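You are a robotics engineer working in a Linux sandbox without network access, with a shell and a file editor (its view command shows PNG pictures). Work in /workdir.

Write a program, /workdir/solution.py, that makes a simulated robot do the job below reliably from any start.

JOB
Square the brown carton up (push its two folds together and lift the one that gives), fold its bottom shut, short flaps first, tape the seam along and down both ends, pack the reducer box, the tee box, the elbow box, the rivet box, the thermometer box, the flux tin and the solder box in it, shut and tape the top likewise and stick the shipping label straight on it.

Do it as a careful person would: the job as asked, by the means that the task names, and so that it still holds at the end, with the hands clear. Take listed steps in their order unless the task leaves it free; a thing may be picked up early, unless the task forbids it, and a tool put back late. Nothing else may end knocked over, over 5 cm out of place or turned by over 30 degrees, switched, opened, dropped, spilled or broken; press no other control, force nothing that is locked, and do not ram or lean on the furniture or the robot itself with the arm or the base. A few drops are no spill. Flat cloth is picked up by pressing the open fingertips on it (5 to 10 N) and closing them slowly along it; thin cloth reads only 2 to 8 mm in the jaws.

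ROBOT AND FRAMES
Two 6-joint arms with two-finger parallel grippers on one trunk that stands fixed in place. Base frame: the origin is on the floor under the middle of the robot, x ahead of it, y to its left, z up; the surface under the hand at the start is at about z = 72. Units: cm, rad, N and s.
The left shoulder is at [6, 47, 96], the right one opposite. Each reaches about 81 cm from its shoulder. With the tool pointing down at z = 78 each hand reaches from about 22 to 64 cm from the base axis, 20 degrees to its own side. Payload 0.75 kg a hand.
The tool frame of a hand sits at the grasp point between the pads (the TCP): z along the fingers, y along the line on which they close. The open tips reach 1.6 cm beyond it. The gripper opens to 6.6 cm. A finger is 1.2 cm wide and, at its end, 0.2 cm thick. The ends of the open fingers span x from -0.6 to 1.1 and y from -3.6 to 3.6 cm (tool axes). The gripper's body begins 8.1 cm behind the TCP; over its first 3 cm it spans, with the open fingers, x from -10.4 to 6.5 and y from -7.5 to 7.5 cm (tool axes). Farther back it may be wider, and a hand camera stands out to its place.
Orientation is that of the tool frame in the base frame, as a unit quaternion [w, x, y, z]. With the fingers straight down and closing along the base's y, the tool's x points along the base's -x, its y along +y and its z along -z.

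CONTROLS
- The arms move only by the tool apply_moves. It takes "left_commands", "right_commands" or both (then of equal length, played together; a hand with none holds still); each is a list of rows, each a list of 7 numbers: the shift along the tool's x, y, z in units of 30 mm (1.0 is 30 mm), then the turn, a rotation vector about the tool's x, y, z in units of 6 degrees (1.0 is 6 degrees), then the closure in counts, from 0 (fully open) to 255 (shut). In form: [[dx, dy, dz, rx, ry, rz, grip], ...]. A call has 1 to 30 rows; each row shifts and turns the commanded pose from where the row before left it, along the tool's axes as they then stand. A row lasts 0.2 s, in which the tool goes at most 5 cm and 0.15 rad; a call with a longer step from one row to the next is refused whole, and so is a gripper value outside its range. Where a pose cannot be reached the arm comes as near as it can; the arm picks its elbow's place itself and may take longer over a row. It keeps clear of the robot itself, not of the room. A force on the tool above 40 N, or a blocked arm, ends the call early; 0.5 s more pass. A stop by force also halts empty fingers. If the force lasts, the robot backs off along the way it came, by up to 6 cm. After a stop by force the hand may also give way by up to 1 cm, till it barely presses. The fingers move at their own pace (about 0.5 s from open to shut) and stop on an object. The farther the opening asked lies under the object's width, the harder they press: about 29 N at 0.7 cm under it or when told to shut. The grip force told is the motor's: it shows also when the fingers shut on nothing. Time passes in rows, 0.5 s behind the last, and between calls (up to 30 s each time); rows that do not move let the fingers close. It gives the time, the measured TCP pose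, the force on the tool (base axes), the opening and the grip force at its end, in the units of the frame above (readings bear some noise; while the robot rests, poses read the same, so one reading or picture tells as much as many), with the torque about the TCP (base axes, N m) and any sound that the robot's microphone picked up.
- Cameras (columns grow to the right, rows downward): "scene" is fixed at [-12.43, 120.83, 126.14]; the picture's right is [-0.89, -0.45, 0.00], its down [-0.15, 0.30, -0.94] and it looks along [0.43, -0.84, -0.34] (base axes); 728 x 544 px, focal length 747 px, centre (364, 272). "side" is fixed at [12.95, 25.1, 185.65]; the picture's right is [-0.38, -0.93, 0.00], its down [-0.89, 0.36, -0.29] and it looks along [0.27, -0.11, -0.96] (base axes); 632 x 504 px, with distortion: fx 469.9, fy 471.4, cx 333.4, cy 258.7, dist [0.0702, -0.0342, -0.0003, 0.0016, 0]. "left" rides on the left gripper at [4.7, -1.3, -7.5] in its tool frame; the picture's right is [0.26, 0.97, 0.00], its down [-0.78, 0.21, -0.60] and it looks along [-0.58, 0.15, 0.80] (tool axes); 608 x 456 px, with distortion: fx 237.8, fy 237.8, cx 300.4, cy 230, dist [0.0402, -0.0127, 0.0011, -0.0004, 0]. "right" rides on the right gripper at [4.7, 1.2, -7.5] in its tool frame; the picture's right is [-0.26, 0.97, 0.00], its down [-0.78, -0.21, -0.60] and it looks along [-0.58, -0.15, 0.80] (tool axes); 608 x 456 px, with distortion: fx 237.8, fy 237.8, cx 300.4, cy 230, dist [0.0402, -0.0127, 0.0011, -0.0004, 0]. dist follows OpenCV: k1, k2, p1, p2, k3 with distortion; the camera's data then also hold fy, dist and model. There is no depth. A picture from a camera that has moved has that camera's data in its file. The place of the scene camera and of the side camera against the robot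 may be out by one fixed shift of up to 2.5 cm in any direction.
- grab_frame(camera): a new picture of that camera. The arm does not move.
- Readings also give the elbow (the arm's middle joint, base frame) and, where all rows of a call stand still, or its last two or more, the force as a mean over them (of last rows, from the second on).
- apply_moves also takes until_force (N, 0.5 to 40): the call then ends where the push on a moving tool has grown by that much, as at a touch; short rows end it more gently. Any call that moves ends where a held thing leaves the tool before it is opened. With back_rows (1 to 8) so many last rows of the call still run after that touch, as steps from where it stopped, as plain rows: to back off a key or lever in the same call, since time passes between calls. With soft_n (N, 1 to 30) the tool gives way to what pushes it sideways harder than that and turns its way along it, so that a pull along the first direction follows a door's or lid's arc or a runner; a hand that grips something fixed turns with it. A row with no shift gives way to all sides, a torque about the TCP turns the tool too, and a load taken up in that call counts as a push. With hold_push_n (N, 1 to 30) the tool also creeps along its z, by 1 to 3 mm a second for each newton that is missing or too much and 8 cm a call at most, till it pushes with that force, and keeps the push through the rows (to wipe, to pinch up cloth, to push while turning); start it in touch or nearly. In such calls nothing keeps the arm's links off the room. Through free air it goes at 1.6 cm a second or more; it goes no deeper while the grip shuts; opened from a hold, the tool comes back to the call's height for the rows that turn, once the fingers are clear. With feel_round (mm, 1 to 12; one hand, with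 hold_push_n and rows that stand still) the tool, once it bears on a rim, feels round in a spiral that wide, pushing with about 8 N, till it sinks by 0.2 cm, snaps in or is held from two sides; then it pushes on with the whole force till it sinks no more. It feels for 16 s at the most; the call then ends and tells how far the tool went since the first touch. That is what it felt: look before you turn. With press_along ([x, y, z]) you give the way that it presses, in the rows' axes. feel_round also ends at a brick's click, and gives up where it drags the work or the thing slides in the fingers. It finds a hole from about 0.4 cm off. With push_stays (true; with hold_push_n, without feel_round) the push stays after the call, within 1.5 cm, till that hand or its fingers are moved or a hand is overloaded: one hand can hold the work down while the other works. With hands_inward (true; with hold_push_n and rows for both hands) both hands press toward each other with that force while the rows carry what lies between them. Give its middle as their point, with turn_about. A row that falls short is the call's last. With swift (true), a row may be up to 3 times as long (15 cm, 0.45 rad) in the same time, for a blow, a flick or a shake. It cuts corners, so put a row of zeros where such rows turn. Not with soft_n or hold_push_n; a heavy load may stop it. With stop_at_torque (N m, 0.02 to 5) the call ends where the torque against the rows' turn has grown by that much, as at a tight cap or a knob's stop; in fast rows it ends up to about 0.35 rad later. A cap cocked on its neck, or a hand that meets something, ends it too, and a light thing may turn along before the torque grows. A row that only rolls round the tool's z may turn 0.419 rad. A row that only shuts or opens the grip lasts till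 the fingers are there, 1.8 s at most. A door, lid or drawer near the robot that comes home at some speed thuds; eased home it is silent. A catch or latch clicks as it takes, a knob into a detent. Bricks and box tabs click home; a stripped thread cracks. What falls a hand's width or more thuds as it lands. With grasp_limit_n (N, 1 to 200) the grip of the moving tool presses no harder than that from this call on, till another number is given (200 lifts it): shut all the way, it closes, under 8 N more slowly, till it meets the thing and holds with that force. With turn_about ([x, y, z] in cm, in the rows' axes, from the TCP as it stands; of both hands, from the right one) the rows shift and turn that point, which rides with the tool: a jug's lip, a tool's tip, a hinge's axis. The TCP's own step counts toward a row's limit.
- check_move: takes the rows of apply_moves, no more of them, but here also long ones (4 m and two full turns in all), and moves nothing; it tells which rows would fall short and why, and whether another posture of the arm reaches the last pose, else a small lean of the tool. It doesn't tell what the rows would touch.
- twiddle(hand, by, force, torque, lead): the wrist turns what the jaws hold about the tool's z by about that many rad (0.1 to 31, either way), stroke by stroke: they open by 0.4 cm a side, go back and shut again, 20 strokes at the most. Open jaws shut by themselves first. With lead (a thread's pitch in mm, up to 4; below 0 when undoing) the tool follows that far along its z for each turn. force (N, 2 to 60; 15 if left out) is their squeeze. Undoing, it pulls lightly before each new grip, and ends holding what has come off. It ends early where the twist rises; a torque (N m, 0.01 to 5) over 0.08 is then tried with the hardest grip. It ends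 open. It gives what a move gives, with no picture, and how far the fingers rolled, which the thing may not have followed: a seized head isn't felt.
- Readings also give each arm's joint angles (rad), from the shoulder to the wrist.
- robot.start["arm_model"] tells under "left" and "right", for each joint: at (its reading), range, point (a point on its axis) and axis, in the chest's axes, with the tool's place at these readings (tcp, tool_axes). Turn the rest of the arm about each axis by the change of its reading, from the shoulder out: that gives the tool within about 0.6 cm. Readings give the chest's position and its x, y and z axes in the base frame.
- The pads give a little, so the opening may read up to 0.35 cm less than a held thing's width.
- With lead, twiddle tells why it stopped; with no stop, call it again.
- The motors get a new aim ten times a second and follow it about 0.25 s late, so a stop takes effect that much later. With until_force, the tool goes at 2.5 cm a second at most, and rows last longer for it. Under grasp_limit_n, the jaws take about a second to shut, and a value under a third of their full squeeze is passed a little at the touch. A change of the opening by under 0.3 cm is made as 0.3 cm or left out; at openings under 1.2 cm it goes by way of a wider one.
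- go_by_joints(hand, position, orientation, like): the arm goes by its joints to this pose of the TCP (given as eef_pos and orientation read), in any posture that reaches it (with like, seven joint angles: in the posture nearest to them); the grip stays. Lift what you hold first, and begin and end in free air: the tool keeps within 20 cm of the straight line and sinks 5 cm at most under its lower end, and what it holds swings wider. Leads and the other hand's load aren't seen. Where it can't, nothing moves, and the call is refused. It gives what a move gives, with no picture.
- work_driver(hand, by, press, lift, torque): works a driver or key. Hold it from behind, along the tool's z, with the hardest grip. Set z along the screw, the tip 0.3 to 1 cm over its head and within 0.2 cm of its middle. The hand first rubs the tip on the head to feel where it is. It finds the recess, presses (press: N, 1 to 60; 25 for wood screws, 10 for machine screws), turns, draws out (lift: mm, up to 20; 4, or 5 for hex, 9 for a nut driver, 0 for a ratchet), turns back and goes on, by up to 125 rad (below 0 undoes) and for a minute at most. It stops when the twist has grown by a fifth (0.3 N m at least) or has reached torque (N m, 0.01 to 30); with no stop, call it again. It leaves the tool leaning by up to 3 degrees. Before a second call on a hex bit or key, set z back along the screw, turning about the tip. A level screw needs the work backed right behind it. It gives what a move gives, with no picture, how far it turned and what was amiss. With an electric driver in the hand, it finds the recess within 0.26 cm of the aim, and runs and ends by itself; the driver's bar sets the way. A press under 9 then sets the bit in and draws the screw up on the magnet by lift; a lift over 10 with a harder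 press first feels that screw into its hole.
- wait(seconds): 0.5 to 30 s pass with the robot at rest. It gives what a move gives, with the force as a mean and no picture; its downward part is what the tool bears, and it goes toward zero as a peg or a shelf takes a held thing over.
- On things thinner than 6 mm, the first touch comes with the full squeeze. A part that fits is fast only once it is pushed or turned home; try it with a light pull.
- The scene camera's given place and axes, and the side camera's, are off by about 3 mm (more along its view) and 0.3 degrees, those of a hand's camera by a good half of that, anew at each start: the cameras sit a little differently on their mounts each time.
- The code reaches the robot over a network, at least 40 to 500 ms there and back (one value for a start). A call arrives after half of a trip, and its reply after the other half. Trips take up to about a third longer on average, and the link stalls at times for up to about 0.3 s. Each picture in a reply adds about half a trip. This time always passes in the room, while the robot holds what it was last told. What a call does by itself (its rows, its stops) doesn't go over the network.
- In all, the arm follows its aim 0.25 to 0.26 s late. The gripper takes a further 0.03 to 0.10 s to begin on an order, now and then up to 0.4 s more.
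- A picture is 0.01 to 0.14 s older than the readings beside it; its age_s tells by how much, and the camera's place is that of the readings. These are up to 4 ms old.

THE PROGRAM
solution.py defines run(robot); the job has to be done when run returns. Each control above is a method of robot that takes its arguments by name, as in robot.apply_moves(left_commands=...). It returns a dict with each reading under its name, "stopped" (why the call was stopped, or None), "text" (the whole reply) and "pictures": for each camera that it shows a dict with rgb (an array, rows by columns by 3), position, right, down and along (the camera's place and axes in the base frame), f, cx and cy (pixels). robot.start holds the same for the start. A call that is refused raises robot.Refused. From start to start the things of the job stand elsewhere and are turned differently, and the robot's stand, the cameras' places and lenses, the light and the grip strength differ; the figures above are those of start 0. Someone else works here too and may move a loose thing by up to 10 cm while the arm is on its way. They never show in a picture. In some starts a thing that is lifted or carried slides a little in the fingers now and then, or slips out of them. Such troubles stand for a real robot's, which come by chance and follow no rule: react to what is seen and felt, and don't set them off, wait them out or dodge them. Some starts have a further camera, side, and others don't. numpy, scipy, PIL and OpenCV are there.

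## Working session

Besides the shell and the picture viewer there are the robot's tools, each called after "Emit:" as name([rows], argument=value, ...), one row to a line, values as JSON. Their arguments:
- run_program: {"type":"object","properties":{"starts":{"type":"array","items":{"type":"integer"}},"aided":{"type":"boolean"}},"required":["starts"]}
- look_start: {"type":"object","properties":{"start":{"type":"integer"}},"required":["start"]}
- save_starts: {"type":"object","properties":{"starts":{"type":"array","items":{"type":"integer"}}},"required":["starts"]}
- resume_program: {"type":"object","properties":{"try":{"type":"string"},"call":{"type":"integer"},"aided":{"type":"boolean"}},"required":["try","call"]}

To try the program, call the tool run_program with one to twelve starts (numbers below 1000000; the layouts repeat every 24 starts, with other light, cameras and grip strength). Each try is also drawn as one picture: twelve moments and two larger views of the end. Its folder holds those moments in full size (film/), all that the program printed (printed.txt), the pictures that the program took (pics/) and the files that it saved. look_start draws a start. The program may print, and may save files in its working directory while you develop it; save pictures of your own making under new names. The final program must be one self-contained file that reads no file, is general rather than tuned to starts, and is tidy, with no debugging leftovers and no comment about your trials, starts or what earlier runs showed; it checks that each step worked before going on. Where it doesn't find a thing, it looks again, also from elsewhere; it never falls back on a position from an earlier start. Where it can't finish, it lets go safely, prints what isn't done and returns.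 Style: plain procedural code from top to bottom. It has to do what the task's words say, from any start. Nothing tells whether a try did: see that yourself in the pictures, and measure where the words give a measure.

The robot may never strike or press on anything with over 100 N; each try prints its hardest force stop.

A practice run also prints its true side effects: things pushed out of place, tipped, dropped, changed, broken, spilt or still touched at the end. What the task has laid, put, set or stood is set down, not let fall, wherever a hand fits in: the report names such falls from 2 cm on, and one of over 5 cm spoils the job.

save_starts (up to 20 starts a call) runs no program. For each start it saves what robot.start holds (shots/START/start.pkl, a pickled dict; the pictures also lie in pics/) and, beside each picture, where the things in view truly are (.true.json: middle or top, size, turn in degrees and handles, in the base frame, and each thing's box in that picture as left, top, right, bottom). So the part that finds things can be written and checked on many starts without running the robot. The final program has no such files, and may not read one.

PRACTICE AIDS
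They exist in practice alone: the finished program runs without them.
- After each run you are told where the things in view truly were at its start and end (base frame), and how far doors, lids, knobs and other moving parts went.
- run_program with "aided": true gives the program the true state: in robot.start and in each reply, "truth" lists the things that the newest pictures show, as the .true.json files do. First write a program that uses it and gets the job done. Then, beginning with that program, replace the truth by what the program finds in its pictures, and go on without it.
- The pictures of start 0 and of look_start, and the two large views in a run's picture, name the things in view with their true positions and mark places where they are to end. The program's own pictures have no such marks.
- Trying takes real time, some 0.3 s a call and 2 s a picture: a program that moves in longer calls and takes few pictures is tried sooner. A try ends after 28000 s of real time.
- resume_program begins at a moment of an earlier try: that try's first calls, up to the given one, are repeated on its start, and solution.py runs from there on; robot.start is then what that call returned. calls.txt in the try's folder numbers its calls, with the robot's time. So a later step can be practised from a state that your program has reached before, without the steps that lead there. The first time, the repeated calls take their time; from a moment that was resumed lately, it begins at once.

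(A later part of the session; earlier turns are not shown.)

```bash
cd /workdir/dev/src; cat 50_survey.py 55_things.py; cat ../env.py; cat ../l.sh ../last.sh ../mont.py ../crop.py
```

```text
# ---------------------------------------------------------------- surveying the table

BOARD = TABLE + 1.2
FLAT_THINGS = {"carton": (41, 27.1), "order board": (21, 32), "tape board": (27, 34)}
CAMERA_ERROR = np.repeat([0.005, 1.2], 3)  # turn and shift of a camera on its mount
HAND_ERROR = np.r_[np.repeat([0.003, 0.15], 3), 0.0025, 0.0025, 0.0015, [0.04] * 3]  # ... and of the tool
MAP = grid(np.arange(5, 90, 0.5), np.arange(-75, 85, 0.5), [0]).reshape(170, 320, 3)


def from_above(views, image_of, height):
    """A map of the plane at this height, made from an image of each view; NaN where none sees it."""
    maps = np.array([sample(image_of(view), project(view, MAP + height * Z)) for view in views])
    seen = np.isfinite(maps).sum(0)
    return np.where(seen > 0, np.nansum(maps, 0) / np.maximum(seen, 1), np.nan).astype(np.float32)


def find_rectangle(likeness, size, yaws, allowed=True, rim=1.5):
    """Pose and score of the rectangle that is most alike within and least alike just outside."""
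    cells = span(np.hypot(*size) / 2 + rim, 0.5)
    offsets = grid(cells, cells, [0]).reshape(len(cells), len(cells), 3)
    best = (None, -np.inf)
    for yaw in yaws:
        gap = (np.abs(offsets @ turn(Z, yaw))[..., :2] - vec(*size) / 2).max(-1)
        inside, outside = (gap < 0) & (gap > -2 * rim), (gap >= 0) & (gap < rim)
        kernel = (inside / inside.sum() - outside / outside.sum()).astype(np.float32)
        score = np.where(allowed, cv2.filter2D(np.nan_to_num(likeness), -1, kernel), -np.inf)
        cell = np.unravel_index(score.argmax(), score.shape)
        if score[cell] > best[1]:
            best = (vec(*MAP[cell][:2], yaw), float(score[cell]))
    return best


def greenness(view):
    """An image in which card and boards stand out from the wooden table, whatever the light."""
    return np.where(view.dark, np.nan, view.green).astype(np.float32)


def find_flat_things(views):
    """Rough poses of the flat carton, of the board left of it and of the board right of it."""
    green = from_above(views, greenness, BOARD)
    warmth = from_above(views, lambda view: view.warmth, BOARD)
    middle = gap_to_block(MAP[..., :2], (30, -50), (70, 50)) < 0
    wood = np.nanpercentile(green[middle], 20)
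    warm = np.nanpercentile(warmth[middle], 75)
    card = np.clip((green - wood) / 0.06, 0, 1) * (warmth > 0.55 * warm)
    board = np.clip((green - wood) / 0.08, 0, 1) * (warmth < 0.4 * warm) + 0.5 * (warmth < 0.4 * warm)
    things = {}
    for name, likeness, yaws, left, right in (("carton", card, range(-150, -30, 3), 25, -25),
                                              ("order board", board / 1.5, range(0, 180, 3), 65, 20),
                                              ("tape board", board / 1.5, range(-130, -50, 3), -15, -60)):
        allowed = gap_to_block(MAP[..., :2], (25, right), (65, left)) < 0
        things[name], score = find_rectangle(likeness, FLAT_THINGS[name], yaws, allowed)
        note("   found", name, things[name], round(score, 2))  #D
        check(score > 0.2, f"the {name} is not to be seen")
    return things


def flat_outline(name, pose, eye):
    """Edges, running anticlockwise, at which a flat thing meets the table as seen from the eye."""
    long, wide = vec(*FLAT_THINGS[name]) / 2
    if name == "carton":
        sides = [((long, -4.5), (long, 4.5), [(0, 0.6), (0, 1.3)]), ((-long, 4.5), (-long, -4.5), [(0, 0), (0, 0.7)])]
        for a, b, rims in ((-19.5, -12, [(0, 0), (0, 0.35), (-0.35, 0.85)]), (-12, -4, [(0, 0), (0, 0.35), (-0.35, 1.15)]),
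                           (-3, 3, [(0, 0), (0, 1.35)]), (4, 19.5, [(-0.35, 0.3), (0, 1), (0, 1.35)])):
            sides += [((a, -wide), (b, -wide), rims), ((b, wide), (a, wide), rims)]
    else:
        corners = [(long, wide), (-long, wide), (-long, -wide), (long, -wide)]
        sides = [(a, b, [(0, 0), (0, BOARD - TABLE)]) for a, b in zip(corners, corners[1:] + corners[:1])]
    eye = (eye - vec(pose[0], pose[1], TABLE)) @ turn(Z, pose[2])
    edges = []
    for a, b, rims in sides:
        a, b = vec(*a, 0), vec(*b, 0)
        outward = unit(np.cross(b - a, Z))
        out, up = max(rims, key=lambda rim: (rim[0] - (eye - a) @ outward) / (eye[2] - rim[1]))
        shift = out * outward + (TABLE + up) * Z
        edges.append(line(a + shift, b + shift, 0.8))
    return np.vstack(edges)


def flat_edges(things, outlines):
    parts = [edges_at(outline, pose) for outline, pose in zip(outlines, things)]
    return np.vstack([part[0] for part in parts]), np.vstack([part[1] for part in parts])


def aim_view(view, things):
    """Turns a hand camera's pose till the outlines of the flat things fall on their images."""
    outlines = [flat_outline(name, pose, view.t) for name, pose in zip(FLAT_THINGS, things)]
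    points, tangents = flat_edges(things, outlines)
    near = (points - view.t) @ view.R[:, 2] > 0.5 * np.linalg.norm(points - view.t, axis=1)
    points, tangents = points[near][::2], tangents[near][::2]
    normals = across(view, points, tangents)[1]
    image = cv2.GaussianBlur(greenness(view), (7, 7), 1.7)
    turns = view.R @ rotation(np.radians(grid(span(9, 1), span(9, 1), span(9, 1.5))))
    pixels = project(view, points, (turns, view.t))
    steps = sample(image, pixels - 5 * normals) - sample(image, pixels + 5 * normals)
    view.R = turns[np.nansum(np.clip(steps, -0.05, 0.05), 1).argmax()]


def match_outlines(view, things, window):
    """Finds the flat things' edges within so many pixels; returns a function for the misfit of other poses."""
    outlines = [flat_outline(name, pose, view.t) for name, pose in zip(FLAT_THINGS, things)]
    pixels, normals = across(view, *flat_edges(things, outlines))
    offsets = span(window + 3, 0.5)
    profiles = sample(greenness(view), pixels[:, None] + offsets[:, None] * normals[:, None])
    steps = np.lib.stride_tricks.sliding_window_view(profiles, 13, 1) @ np.r_[[1] * 6, 0, [-1] * 6] / 6
    best = np.nan_to_num(steps).argmax(1)
    found = np.isfinite(steps).all(1) & (steps.max(1) > 0.025) & (best > 0) & (best < steps.shape[1] - 1)
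    peak = np.maximum(steps - 0.7 * steps.max(1, keepdims=True), 0) * (np.abs(np.arange(steps.shape[1]) - best[:, None]) < 5)
    targets = pixels[found] + (peak[found] @ offsets[6:-6] / peak[found].sum(1))[:, None] * normals[found]

    def misfit(pose, others):
        points = flat_edges(others, outlines)[0][found]
        return ((project(view, points, pose) - targets) * normals[found]).sum(1)
    return misfit


def fit_view(view, things):
    """Fits one camera's pose to the outlines; returns the misfit function of the edges it has found."""
    R, t = view.R, view.t
    x = np.zeros(6)
    for window in (10, 7, 5):
        misfit = match_outlines(view, things, window)
        x = least_squares(lambda x: misfit((R @ rotation(x[:3]), t + x[3:]), things),
                          x, 0, np.repeat([0.05, 1.5], 3), window / 4)
        view.R, view.t = R @ rotation(x[:3]), t + x[3:]
    return misfit


def fit_table(views, things, misfits, scales):
    """Fits the errors of cameras and joints, and the poses of the flat things, to all views at once.

    Each picture gets a little play in the joints, and each camera an allowance for the blur of its edges.
    """
    cameras = sorted({view.camera for view in views})
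    sigmas = [HAND_ERROR if camera in HANDS else CAMERA_ERROR for camera in cameras]
    sigmas += [np.tile([3, 3, 5], 3), np.full(len(cameras), 1.0), np.full(6 * len(views), 0.003)]
    cuts = np.cumsum([len(sigma) for sigma in sigmas])[:-1]
    middle = np.r_[np.zeros(cuts[-3]), things.ravel(), np.zeros(len(cameras) + 6 * len(views))]
    x = np.concatenate([S.errors[camera] for camera in cameras] + [middle[cuts[-3]:]])

    def unpack(x):
        *errors, others, blur, play = np.split(x, cuts)
        errors = dict(zip(cameras, errors))
        poses = [camera_pose(view, errors[view.camera], slack) for view, slack in zip(views, play.reshape(-1, 6))]
        return errors, others.reshape(3, 3), dict(zip(cameras, blur)), poses

    def residuals(x):
        _, others, blur, poses = unpack(x)
        return np.concatenate([misfit(pose, others) + blur[view.camera]
                               for view, misfit, pose in zip(views, misfits, poses)])

    for scale in scales:
        x = least_squares(residuals, x, middle, np.concatenate(sigmas), scale, 1)
    errors, things, _, poses = unpack(x)
    S.errors.update(errors)
    for view, pose in zip(views, poses):
        view.R, view.t = pose
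    return things, float(np.median(np.abs(residuals(x))))


def colour_of_wood(views, things):
    """The colour in which these views show the bare table round the carton."""
    gaps = [gap_to_block(((MAP - vec(x, y, 0)) @ turn(Z, yaw))[..., :2], -vec(*size) / 2, vec(*size) / 2)
            for (x, y, yaw), size in zip(things, FLAT_THINGS.values())]
    bare = MAP[(np.min(gaps, 0) > 2) & (gaps[0] < 8) & (MAP[..., 0] > 28)] + TABLE * Z
    colours = np.vstack([sample(np.dstack([view.light, view.warmth, greenness(view)]), project(view, bare))
                         for view in views])
    return np.median(colours[np.isfinite(colours).all(1)], 0)


def calibrate(overview, hand_views):
    """Finds the flat things, and from them how far the cameras and joints are off their readings."""
    things = np.array(list(find_flat_things(overview).values()))
    for window in (8, 5):
        things, _ = fit_table(overview, things, [match_outlines(view, things, window) for view in overview], (3, 1))
    for view in hand_views:
        aim_view(view, things)
    views = overview + hand_views
    misfits = [match_outlines(view, things, 4) for view in overview] + [fit_view(view, things) for view in hand_views]
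    things, misfit = fit_table(views, things, misfits, (30, 10, 4, 2))
    for window in (6, 4):
        things, misfit = fit_table(views, things, [match_outlines(view, things, window) for view in views], (1.5, 0.8))
    note("   calibrated", round(misfit, 2), things.ravel(), *[np.degrees(joint_offsets(h, S.errors[h])) for h in HANDS], S.errors[overview[0].camera][3:])  #D
    check(misfit < 1, "the pictures do not agree with each other")
    S.wood = {camera: colour_of_wood([view for view in views if view.camera == camera], things)
              for camera in {view.camera for view in views}}
    return dict(zip(FLAT_THINGS, things))


# ---------------------------------------------------------------- finding the things

# The carton is 24 x 17 inside. Its pose is that of its middle, with the azimuth of its seam toward the left end.
HALF_LENGTH, HALF_WIDTH, HALF_HEIGHT, FLAP, CARD = 12.0, 8.5, 5.05, 8.5, 0.35
Stance = namedtuple("Stance", "tilt skirt height")  # turn about the seam, length below the walls, the middle's z
LYING = Stance(-90, FLAP, TABLE + HALF_WIDTH + CARD)
BOTTOM_UP = Stance(0, FLAP, TABLE + FLAP + HALF_HEIGHT)
HALF_TURNED = Stance(-90, CARD, TABLE + HALF_WIDTH + CARD)
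UPRIGHT = Stance(0, CARD, TABLE + CARD + HALF_HEIGHT)
FLAP_SIDES = ((X, HALF_LENGTH, HALF_WIDTH, CARD), (-X, HALF_LENGTH, HALF_WIDTH, CARD),
              (-Y, HALF_WIDTH, HALF_LENGTH, 0), (Y, HALF_WIDTH, HALF_LENGTH, 0))  # left, right, back, front


def carton_faces(stance, angles):
    """The four walls, then the four upper flaps folded in by these angles."""
    walls, flaps = [], []
    for (out, far, half, lower), angle in zip(FLAP_SIDES, angles):
        along = np.cross(Z, out)
        walls.append((out * (far + CARD) - along * (half + 0.2) + (HALF_HEIGHT - lower) * Z,
                      2 * (half + 0.2) * along, (lower - 2 * HALF_HEIGHT - stance.skirt) * Z))
        hinge = out * far + (HALF_HEIGHT - lower) * Z + 0.25 * (out * cos(angle) + Z * sin(angle))
        flaps.append((hinge - along * (half - 0.1), 2 * (half - 0.1) * along, FLAP * (Z * cos(angle) - out * sin(angle))))
    tilt = turn(X, stance.tilt)
    return [(tilt @ o + stance.height * Z, tilt @ u, tilt @ v) for o, u, v in walls + flaps]


def carton_parts(stance, angles, choices, eye):
    """The edges in sight of the walls, and of each flap at each of the angles that it may have."""
    faces = carton_faces(stance, angles)
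    walls = [edge for o, u, v in faces[:4] for edge in (line(o, o + v), line(o + v, o + u + v))]
    parts = [[card_edges(np.vstack(walls), faces, eye)]]
    for i, choice in enumerate(choices):
        parts.append([])
        for angle in choice:
            o, u, v = carton_faces(stance, [angle] * 4)[4 + i]
            edges = [line(o, o + v), line(o + u, o + u + v), line(o + v, o + u + v)]
            hinge = [line(faces[i][0], faces[i][0] + faces[i][1])]
            broad = abs(unit(np.cross(u, v)) @ unit(o + u / 2 - eye)) > 0.15
            covered = i < 2 and min(angles[2:]) > 80
            edges = hinge if covered else edges + hinge * int(angle > 22 and broad)
            parts[-1].append(card_edges(np.vstack(edges), faces[:4 + i] + faces[5 + i:] + [(o, u, v)], eye))
    return parts


def fit_carton(views, stance, pose, flaps, reach=3.0):
    """The carton's pose, its flaps' angles and the share of its edges seen.

    Each flap is given by its angle, or by the least and the greatest that it may have.
    """
    choices = [np.arange(f[0], f[1] + 1, 4.0) if np.ndim(f) else [f] for f in flaps]
    angles = [np.mean(f) for f in flaps]
    for reach, swing, step in ((reach, 3 * reach, 0.5), (1, 3, 0.25), (0.3, 1.2, 0.1)):
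        pose, chosen, share = search(views, lambda eye: carton_parts(stance, angles, choices, eye), pose, reach, swing, step)
        angles = [choice[k] for choice, k in zip(choices, chosen[1:])]
        if step < 0.5:
            choices = [a + span(4, 2) if len(choice) > 1 else choice for a, choice in zip(angles, choices)]
    return pose, angles, share


# Colours as light, warmth and green, measured from those of the table.
COLOURS = [("blue", -0.15, -0.9, 0.09), ("green", -0.15, -0.42, 0.26), ("yellow", -0.08, 0.45, 0.25),
           ("red", -0.05, 0.15, -0.2), ("red", -0.45, 0.55, -0.45), ("white", 0.28, -0.4, 0.03),
           ("orange", -0.15, 0.55, 0.02), ("black", -0.5, -0.42, 0.02), ("black", -1.1, -0.45, 0.02),
           ("board", -0.25, -0.44, 0.08), ("board", -0.5, -0.42, 0.1), ("brown", 0, 0, 0.02), ("brown", -0.45, 0.1, 0.02)]
ITEMS = {"reducer box": ("blue", 7.2, 4.6, 4.0), "tee box": ("green", 7.0, 4.4, 3.2),
         "elbow box": ("yellow", 6.6, 4.2, 2.8), "rivet box": ("red", 5.2, 3.6, 2.6),
         "thermometer box": ("white", 7.4, 4.4, 3.0), "flux tin": ("orange", 4.4, 4.4, 2.8),
         "solder box": ("black", 4.8, 4.4, 3.6)}


def coloured(view, colour):
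    """1 where the picture has this colour."""
    image = np.dstack([view.light, view.warmth, view.green]) - S.wood[view.camera].astype(np.float32)
    gaps = [(((image - np.float32(known[1:])) * np.float32([1, 1, 3])) ** 2).sum(2) for known in COLOURS]
    return np.float32([known[0] == colour for known in COLOURS])[np.argmin(gaps, 0)]


def near(place, reach):
    return np.linalg.norm(MAP[..., :2] - place[:2], axis=-1) < reach


def item_edges(name, eye):
    _, length, width, height = ITEMS[name]
    if name == "flux tin":
        return ring((0, 0, BOARD + height), width / 2, 0.3)
    faces = block_faces((-length / 2, -width / 2, BOARD), (length / 2, width / 2, BOARD + height))
    return in_sight(rims(faces, 0.4), faces, eye)


def find_item(name, views, place, reach):
    """The pose of an item within reach of a place, or None."""
    colour, length, width, height = ITEMS[name]
    likeness = from_above(views, lambda view: coloured(view, colour), BOARD + height - 0.4)
    pose, score = find_rectangle(likeness, (length, width), range(0, 180, 6), near(place, reach), 1.2)
    if score < 0.25:
        return None
    swing = 50 if length - width < 1 else 12
    pose, share = locate(views, lambda eye: item_edges(name, eye), pose, 1.2, swing * (name != "flux tin"))
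    note("   found", name, pose, round(score, 2), round(share, 2))  #D
    return pose if share > 0.3 else None


# The gun's own axes run along its handle to the roller, toward its roll, and along the roller.
ROLLER, ROLL, HANDLE = vec(14.2, -5.1, 0), vec(3.8, 0.9, 0), vec(-9.15, -1.8, 0)
GUN_LIES = BOARD + 2.9


def gun_edges(eye):
    handle = [line(vec(-15, side, GUN_LIES + 1.5), vec(-4, side, GUN_LIES + 1.5), 0.5) for side in (-2.9, -0.7)]
    return np.vstack([ring(ROLL + (GUN_LIES + 2.6) * Z, radius, 0.5) for radius in (5.35, 3.3)] + handle)


def find_gun(views, place, reach):
    """The pose of the tape gun lying on its side within reach of a place, or None."""
    red = from_above(views, lambda view: coloured(view, "red"), GUN_LIES + 1)
    pose, score = find_rectangle(red, (12, 2.6), range(-60, 75, 4), near(place[:2] + HANDLE[:2], reach), 1.2)
    if score < 0.4:
        return None
    pose[:2] = placed(-HANDLE, pose)[:2]
    pose, share = locate(views, gun_edges, pose, 2.1, 8)
    note("   found gun", pose, round(score, 2), round(share, 2))  #D
    return pose if share > 0.3 else None


LABEL_SIZE, LABEL_LIES = vec(11.4, 7.6), BOARD + 7.5


def find_label(views, place, reach, height):
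    """The pose of the label at this height within reach of a place, or None."""
    white = from_above(views, lambda view: coloured(view, "white"), height)
    pose, score = find_rectangle(white, LABEL_SIZE, place[2] + span(48, 4), near(place, reach), 1.0)
    if score < 0.3:
        return None
    edges = rims(block_faces((*-LABEL_SIZE / 2, height - 1), (*LABEL_SIZE / 2, height))[:1], 0.5)
    pose, share = locate(views, lambda eye: edges, pose, 1.2, 6)
    note("   found label", pose, round(score, 2), round(share, 2))  #D
    return pose if share > 0.3 else None

# offline environment: all source parts + helpers
import glob,pickle,time,sys
for _f in sorted(glob.glob('/workdir/dev/src/*.py')): exec(compile(open(_f).read(),_f,'exec'))
np.set_printoptions(precision=2,suppress=True,linewidth=170)
def note(*a): print(*a)
def noerr(): S.errors={c:np.zeros(12 if c in HANDS else 6) for c in('left','right','side','scene')}
def mont(ims,cols,w=None,path='/tmp/m.png'):
    w=w or ims[0].shape[1]; h=int(w*ims[0].shape[0]/ims[0].shape[1])
    W=np.zeros((h*((len(ims)+cols-1)//cols),w*cols,3),np.uint8)
    for i,im in enumerate(ims):
        if im.ndim==2: im=np.dstack([im]*3)
        W[(i//cols)*h:(i//cols+1)*h,(i%cols)*w:(i%cols+1)*w]=cv2.resize(im,(w,h),interpolation=cv2.INTER_AREA if w<im.shape[1] else cv2.INTER_CUBIC)
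    cv2.imwrite(path,W[...,::-1])
def dots(view,P,col=(255,0,255),im=None,s=1):
    if im is None: im=cv2.resize(view.picture['rgb'],None,fx=s,fy=s,interpolation=cv2.INTER_CUBIC)
    for u in (project(view,np.asarray(P))+0.5)*s-0.5: cv2.circle(im,tuple(np.int32(u*16)),14,col,-1,cv2.LINE_AA,4)
    return im
def survey_views(s):
    L=pickle.load(open(f'/workdir/runs/064_start{s}/survey.pkl','rb')); T={}; V=[]
    r0=pickle.load(open(f'/workdir/shots/{s}/start.pkl','rb'))
    for c,p,r in L:
        T.update({t['name']:t for t in r['truth']}); rep={}
        if c in HANDS:
            Rc,tc=view_from(c,r0['pictures'][c],r0).told; R=np.column_stack([p['right'],p['down'],p['along']])@Rc.T
            rep={c+'_joint angles':np.insert(postures(c,p['position']-R@tc,R)[0],2,0)}
        V.append(view_from(c,p,rep))
    return V,T
import json
def loadpic(f):
    c=json.load(open(f[:-3]+'json')); c['rgb']=cv2.imread(f)[...,::-1].copy(); return c
def cropat(v,im,P,w=120,h=100,s=1):
    u=(project(v,np.asarray(P,float))*s).astype(int); im=cv2.copyMakeBorder(im,h*s,h*s,w*s,w*s,0); u=np.clip(u,0,np.array(im.shape[1::-1])-[2*w*s,2*h*s]); return im[u[1]:u[1]+2*h*s,u[0]:u[0]+2*w*s].copy()
def carton_dots(v,stance,pose,angles,s=2):
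    F=carton_faces(stance,angles); eye=(v.t-vec(*pose[:2],0))@turn(Z,pose[2]); return dots(v,edges_at(in_sight(rims(F),F,eye),pose)[0],s=s)
#!/bin/bash
# l.sh cols width pattern nlines : short log; montage of the last pictures matching pattern (5th arg: how many)
D=$(/workdir/dev/last.sh)
sed -E 's/ q\[[^]]*\]//g; s/ \[24.0, 10.1, 0.4\]//; s/ \[30.7, 12.5, 5.8\]//; s/\. / /g; s/\.\]/]/g; s/np.float64//g' $D/log.txt | cut -c1-240 | tail -n ${4:-100} | grep -v -E '\] (above|low|settle|up|away) [^Sh]*$' | sed -E 's/ (left|back|front|right) [bt]=-?0\b//g; s/ back wall=[0-9]+//; s/ o0.0//g; s/red tape gun/gun/; s/brown carton/C/; s/the force on the tool passed its limit at//'
tail -5 $D/printed.txt
python3 /workdir/dev/mont.py $1 $2 $(ls $D/pics/*png | grep -v '/000_' | grep -E "${3:-.}" | tail -n ${5:-12})
#!/bin/bash
ls -d /workdir/runs/* | sort -V | tail -1
import sys,glob
from PIL import Image, ImageDraw
# usage: mont.py cols width files...
cols=int(sys.argv[1]); w=int(sys.argv[2]); fs=sys.argv[3:]
h=int(w*0.75)
W=Image.new('RGB',(cols*w,((len(fs)+cols-1)//cols)*h))
for i,f in enumerate(fs):
    im=Image.open(f).convert('RGB')
    if f.endswith('_left.png') or f.endswith('_right.png'): im=im.rotate(180)
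    im=im.resize((w,h),Image.LANCZOS)
    ImageDraw.Draw(im).text((4,4),f.split('/')[-1],fill=(255,0,255))
    W.paste(im,((i%cols)*w,(i//cols)*h))
W.save('/tmp/m.png')
import sys,cv2,numpy as np,glob,subprocess
D=subprocess.check_output('/workdir/dev/last.sh').decode().strip(); out=[]
W=int(sys.argv[1])
for a in sys.argv[2:]:
    f,*r=a.split(':'); f=f if '/' in f else glob.glob(f'{D}/pics/{f}*png')[0]; im=cv2.imread(f)
    if r: x,y,w=map(int,r[0].split(',')); im=im[y:y+w*3//4,x:x+w]
    out.append(cv2.resize(im,(W,W*3//4),interpolation=cv2.INTER_CUBIC))
n=1800//W
while len(out)>n and len(out)%n: out.append(out[0]*0)
cv2.imwrite('/tmp/m.png',np.vstack([np.hstack(out[i:i+n]) for i in range(0,len(out),n)]))
```

```bash
cd /workdir; python3 - <<'E'
import pickle,numpy as np
L=pickle.load(open('dev/layouts.pkl','rb')); print(type(L),len(L))
k=list(L)[0] if isinstance(L,dict) else 0
print(L[k] if not isinstance(L[k],dict) else {a:(b.get('centre'),b.get('yaw'),b.get('size')) for a,b in L[k].items()})
G=pickle.load(open('dev/guns.pkl','rb')); print(type(G),len(G)); print(G if len(str(G))<1500 else str(G)[:1500])
E
cat dev/dry.py; python3 dev/mont.py 2 800 start0/pics/000_scene.png start0/pics/000_side.png
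```

```text
<class 'dict'> 24
{'brown carton': ([42.2, 2.8, 72.2], -92.0, [24.0, 10.1, 0.4]), 'reducer box': ([33.6, 48.3, 75.2], 2.0, [7.2, 4.6, 4.0]), 'brown carton inside': (None, -92.0, [22.8, 15.8]), 'tee box': ([44.0, 48.3, 74.8], -3.0, [7.0, 4.4, 3.2]), 'elbow box': ([33.5, 40.5, 74.6], 1.0, [6.6, 4.2, 2.8]), 'rivet box': ([43.9, 40.5, 74.5], 4.0, [5.2, 3.6, 2.6]), 'thermometer box': ([33.5, 32.7, 74.7], -2.0, [7.4, 4.4, 3.0]), 'flux tin': ([43.9, 32.7, 74.6], 0.0, [4.4, 4.4, 2.8]), 'solder box': ([33.5, 24.9, 75.0], 3.0, [4.8, 4.4, 3.6]), 'shipping label': ([61.5, -49.5, 80.7], -83.0, [7.6, 11.4, 0.0]), 'order board': ([38.7, 36.6, 72.6], 0.0, [21.0, 32.0, 1.2]), 'brown carton front bottom flap': ([32.9, 3.2, 72.2], None, None), 'brown carton back bottom flap': ([32.2, -13.8, 73.2], None, None), 'brown carton left bottom flap': ([33.4, 6.7, 72.9], None, None), 'brown carton back wall': ([41.6, -14.2, 73.2], None, None), 'brown carton left wall': ([42.4, 6.3, 72.9], None, None)}
<class 'list'> 24
[(array([ 52.42813208, -34.69523008,  76.1       ]), 7.0, None), (array([ 41.8, -23.2,  76.1]), 0.0, None), (array([ 54.67684462, -18.27674909,  76.1       ]), -1.0, None), (array([ 44.97233256, -22.54223208,  76.1       ]), 12.0, None), (array([ 57.97684462, -17.17674909,  76.1       ]), -1.0, None), (array([ 41.452974  , -33.46090131,  76.1       ]), 2.0, None), (array([ 44.03030887, -22.02460057,  76.1       ]), 13.0, None), (array([ 41.8, -28.2,  76.1]), 0.0, None), (array([ 45.06574297, -35.09030438,  76.1       ]), 10.0, None), (array([ 43.48295924, -27.89847224,  76.1       ]), 3.0, None), (array([ 48.21969112, -17.43624139,  76.1       ]), -4.0, None), (array([ 43.32534857, -32.22806374,  76.1       ]), 1.0, None), (array([ 54.37684462, -26.47674909,  76.1       ]),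 -1.0, None), (array([ 44.34828942, -36.50489722,  76.1       ]), 19.0, None), (array([ 53.1, -30.5,  76.1]), 0.0, None), (array([ 48.81969112, -27.33624139,  76.1       ]), -4.0, None), (array([ 47.00445891, -22.73260242,  76.1       ]), -5.0, None), (array([ 45.1169794 , -24.32085237,  76.1       ]), 9.0, None), (array([ 44.22384557, -28.29665417,  76.1       ]), 16.0, None), (array([ 51.37920333, -21.24031153,  76.1       ]), -7.0, None), (array([ 46.37113491, -24.65581084,  76.1       ]), 8.0, None), (array([ 44.34828942, -37.90489722,  76.1       ]), 19.0, None), (array([ 45.58789263, -34.33915899,  76.1       ]), 6.0, None), (array([ 47.55579809, -17.95834856,  76.1       ]), -2.0, None)]
# dry.py run ck : runs solution.py against a perfect kinematic robot, from a checkpoint; prints warnings only
import sys,os,pickle,numpy as np
os.makedirs('/tmp/dry',exist_ok=True); os.chdir('/tmp/dry'); open('log.txt','w').close()
G={}; exec(open('/workdir/solution.py').read(),G)
K=pickle.load(open(f'/workdir/runs/{sys.argv[1]}/ck_{sys.argv[2]}.pkl','rb'))
class Fake:
    def __init__(s):
        s.q={h:K['q'][h]-K['off'][h] for h in K['q']}; s.g=dict(K['grip']); s.t=0; s.start=s.read()
    def read(s):
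        r=dict(clock=s.t,stopped=None,text='',pictures={c:{} for c in('side','scene','left','right')},truth=list(K['T'].values()))
        for h,q in s.q.items():
            r[h+'_joint angles']=np.insert(q,2,0); r[h+'_opening']=6.6*(1-s.g[h]/255); r[h+'_grasp_force']=0; r[h+'_wrist_force']=[0,0,0]; r[h+'_wrist_torque']=[0,0,0]
        return r
    def apply_moves(s,**k):
        for h in s.q:
            rows=k.get(h+'_commands')
            if not rows: continue
            p,R=G['fk'](h,s.q[h]); n=len(rows)
            for w in rows:
                p=p+R@np.array(w[:3])*3; R=R@G['rv'](np.radians(6)*np.array(w[3:6])); s.q[h]=G['solve'](h,p,R,s.q[h]); s.g[h]=w[6]
        s.t+=0.2*n+0.7; return s.read()
    def go_by_joints(s,hand,position,orientation,like):
        s.q[hand]=np.delete(like,2); s.t+=4; print('HOP',hand); return s.read()
    def grab_frame(s,camera): return s.read()
    def wait(s,seconds): s.t+=seconds; return s.read()
f=Fake(); G['DRY']=True
try: G['run'](f)
finally:
    last=None
    for l in open('log.txt'):
        if any(k in l for k in('plan','CLEAR','limit','beyond','CHECK')):
            if l[:12]!=last or 'plan' in l or 'XCLEAR' in l or 'DCLEAR' in l: print(l.strip().replace('np.float64',''))
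            last=l[:12]
    print('time',round(f.t))
```

View /tmp/m.png

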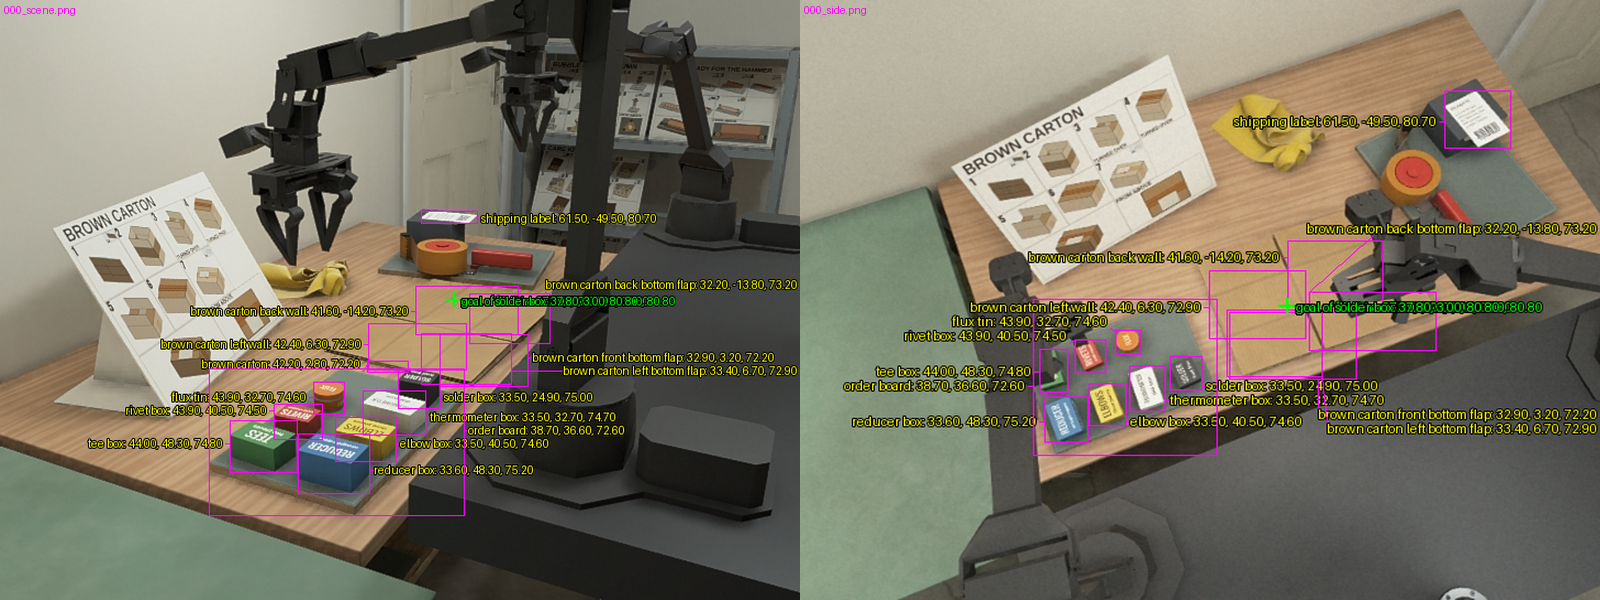

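```bash
cd /workdir; cat dev/map.py; python3 dev/map.py; ls -la /tmp/m.png
```

```text
exec(open('dev/lib1.py').read()); exec(open('dev/vis0.py').read())
import json,glob
def truth(n):
    T={}
    for f in sorted(glob.glob(f'shots/{n}/pics/*.true.json')):
        J=json.load(open(f)); J=J if isinstance(J,list) else J.get('things',J)
        for t in J: T[t['name']]=t
    return T
ims=[]; ALL={}
for n in range(24):
    st=pickle.load(open(f'shots/{n}/start.pkl','rb')); c=st['pictures']['side']; T=truth(n); ALL[n]=T
    im=ortho(c,72,14,80,-66,66,0.28).copy()
    px=lambda p:(int((66-p[1])/0.28),int((80-p[0])/0.28))
    def poly(P,col): cv2.polylines(im,[np.array([px(p) for p in P])],True,col,1,cv2.LINE_AA)
    for k in ITEMS+['order board','tape board','red tape gun']:
        if k in T: poly(rect(T[k]['centre'],T[k]['size'],T[k]['yaw'],0),(255,255,255))
    for az,col in((90,(0,0,255)),(150,(255,0,255))): poly(rect((39,2),(24.7,17.7),az,0),col)
    cv2.putText(im,str(n),(3,15),0,0.6,(255,255,0),2); ims.append(im)
    C=T['brown carton']; ex=rot('z',C['yaw'])@A(1,0,0); o=T.get('order board'); g=T.get('red tape gun'); l=T.get('shipping label')
    it=np.array([T[k]['centre'] for k in ITEMS if k in T])
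    print(n,'carton',(A(*C['centre'])+8.5*ex)[:2].round(0),C['yaw'],'order',o and (o['centre'][:2],o['yaw']),'gun',g and (g['centre'][:2],g['yaw']),'items x',it[:,0].min(),it[:,0].max(),'y',it[:,1].min(),it[:,1].max(),len(it),'L',st['left_eef_pos'][2],st['right_eef_pos'][2],C['centre'][2])
pickle.dump(ALL,open('dev/layouts.pkl','wb'))
mont(ims,4)
0 carton [42. -6.] -92.0 order ([38.7, 36.6], 0.0) gun None items x 33.5 44.0 y 24.9 48.3 7 L 99.6 106.96 72.2
1 carton [38.  6.] -90.0 order ([44.6, 51.5], -148.0) gun None items x 38.1 55.2 y 38.8 64.2 7 L 99.16 94.05 72.2
2 carton [49.  8.] -95.0 order ([46.4, 44.0], 92.0) gun None items x 34.5 58.3 y 38.4 49.3 7 L 104.55 97.97 72.2
3 carton [38.  3.] -84.0 order None gun None items x 39.6 55.9 y 34.1 59.7 7 L 103.72 93.97 72.2
4 carton [45. 10.] -100.0 order None gun None items x 42.9 65.5 y 39.0 55.2 7 L 106.38 93.98 72.2
5 carton [35. -5.] -74.0 order None gun None items x 39.8 51.6 y 27.4 51.7 7 L 100.46 93.97 72.2
6 carton [38.  4.] -85.0 order None gun None items x 33.6 50.2 y 37.9 63.4 7 L 103.73 93.96 72.2
7 carton [38.  0.] -90.0 order ([40.9, 38.0], -73.0) gun None items x 28.2 53.6 y 31.9 46.5 7 L 98.94 94.01 72.2
8 carton [45. -6.] -90.0 order ([38.8, 34.4], 7.0) gun None items x 32.1 44.5 y 22.1 46.7 7 L 101.98 99.14 72.2
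9 carton [40.  1.] -83.0 order None gun None items x 27.9 52.0 y 31.4 43.0 7 L 103.79 96.53 72.2
10 carton [44. 10.] -86.0 order ([45.6, 51.7], 36.0) gun None items x 34.5 52.1 y 39.2 64.3 7 L 102.37 93.99 72.2
11 carton [45. -5.] -96.0 order None gun None items x 41.4 64.0 y 22.8 38.8 7 L 98.62 97.31 72.2
12 carton [43.  2.] -97.0 order None gun None items x 30.6 52.3 y 31.0 49.4 7 L 102.18 93.98 72.2
13 carton [42. -5.] -112.0 order ([43.5, 38.9], 88.0) gun None items x 31.6 55.0 y 33.2 44.6 7 L 102.35 105.57 72.2
14 carton [41. -4.] -81.0 order ([49.3, 36.5], -128.0) gun None items x 43.0 61.7 y 25.2 47.7 7 L 104.78 101.21 72.2
15 carton [45. -1.] -88.0 order ([50.2, 36.4], 101.0) gun None items x 37.7 62.7 y 29.0 42.3 7 L 98.83 104.29 72.2
16 carton [43.  5.] -87.0 order ([44.0, 38.7], -90.0) gun None items x 32.3 55.8 y 33.4 44.0 7 L 97.35 93.99 72.2
17 carton [35.  6.] -87.0 order None gun None items x 31.0 55.0 y 36.7 55.0 7 L 104.88 93.98 72.2
18 carton [43.  0.] -79.0 order None gun None items x 35.8 58.4 y 31.7 47.8 7 L 103.83 94.03 72.2
19 carton [45.  5.] -96.0 order None gun None items x 49.7 62.7 y 34.0 57.2 7 L 98.29 93.96 72.2
20 carton [40.  5.] -74.0 order None gun None items x 29.7 40.2 y 37.7 61.1 7 L 101.62 93.95 72.2
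21 carton [38. -9.] -96.0 order None gun None items x 32.4 49.4 y 23.7 49.1 7 L 105.79 101.84 72.2
22 carton [43. -2.] -126.0 order ([45.2, 39.0], 127.0) gun None items x 32.7 57.7 y 27.8 45.5 7 L 98.59 103.4 72.2
23 carton [36.  9.] -88.0 order None gun None items x 31.5 56.7 y 43.1 60.4 7 L 106.77 98.59 72.2
-rw-r--r-- 1 agent agent 3963683 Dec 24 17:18 /tmp/m.png
```

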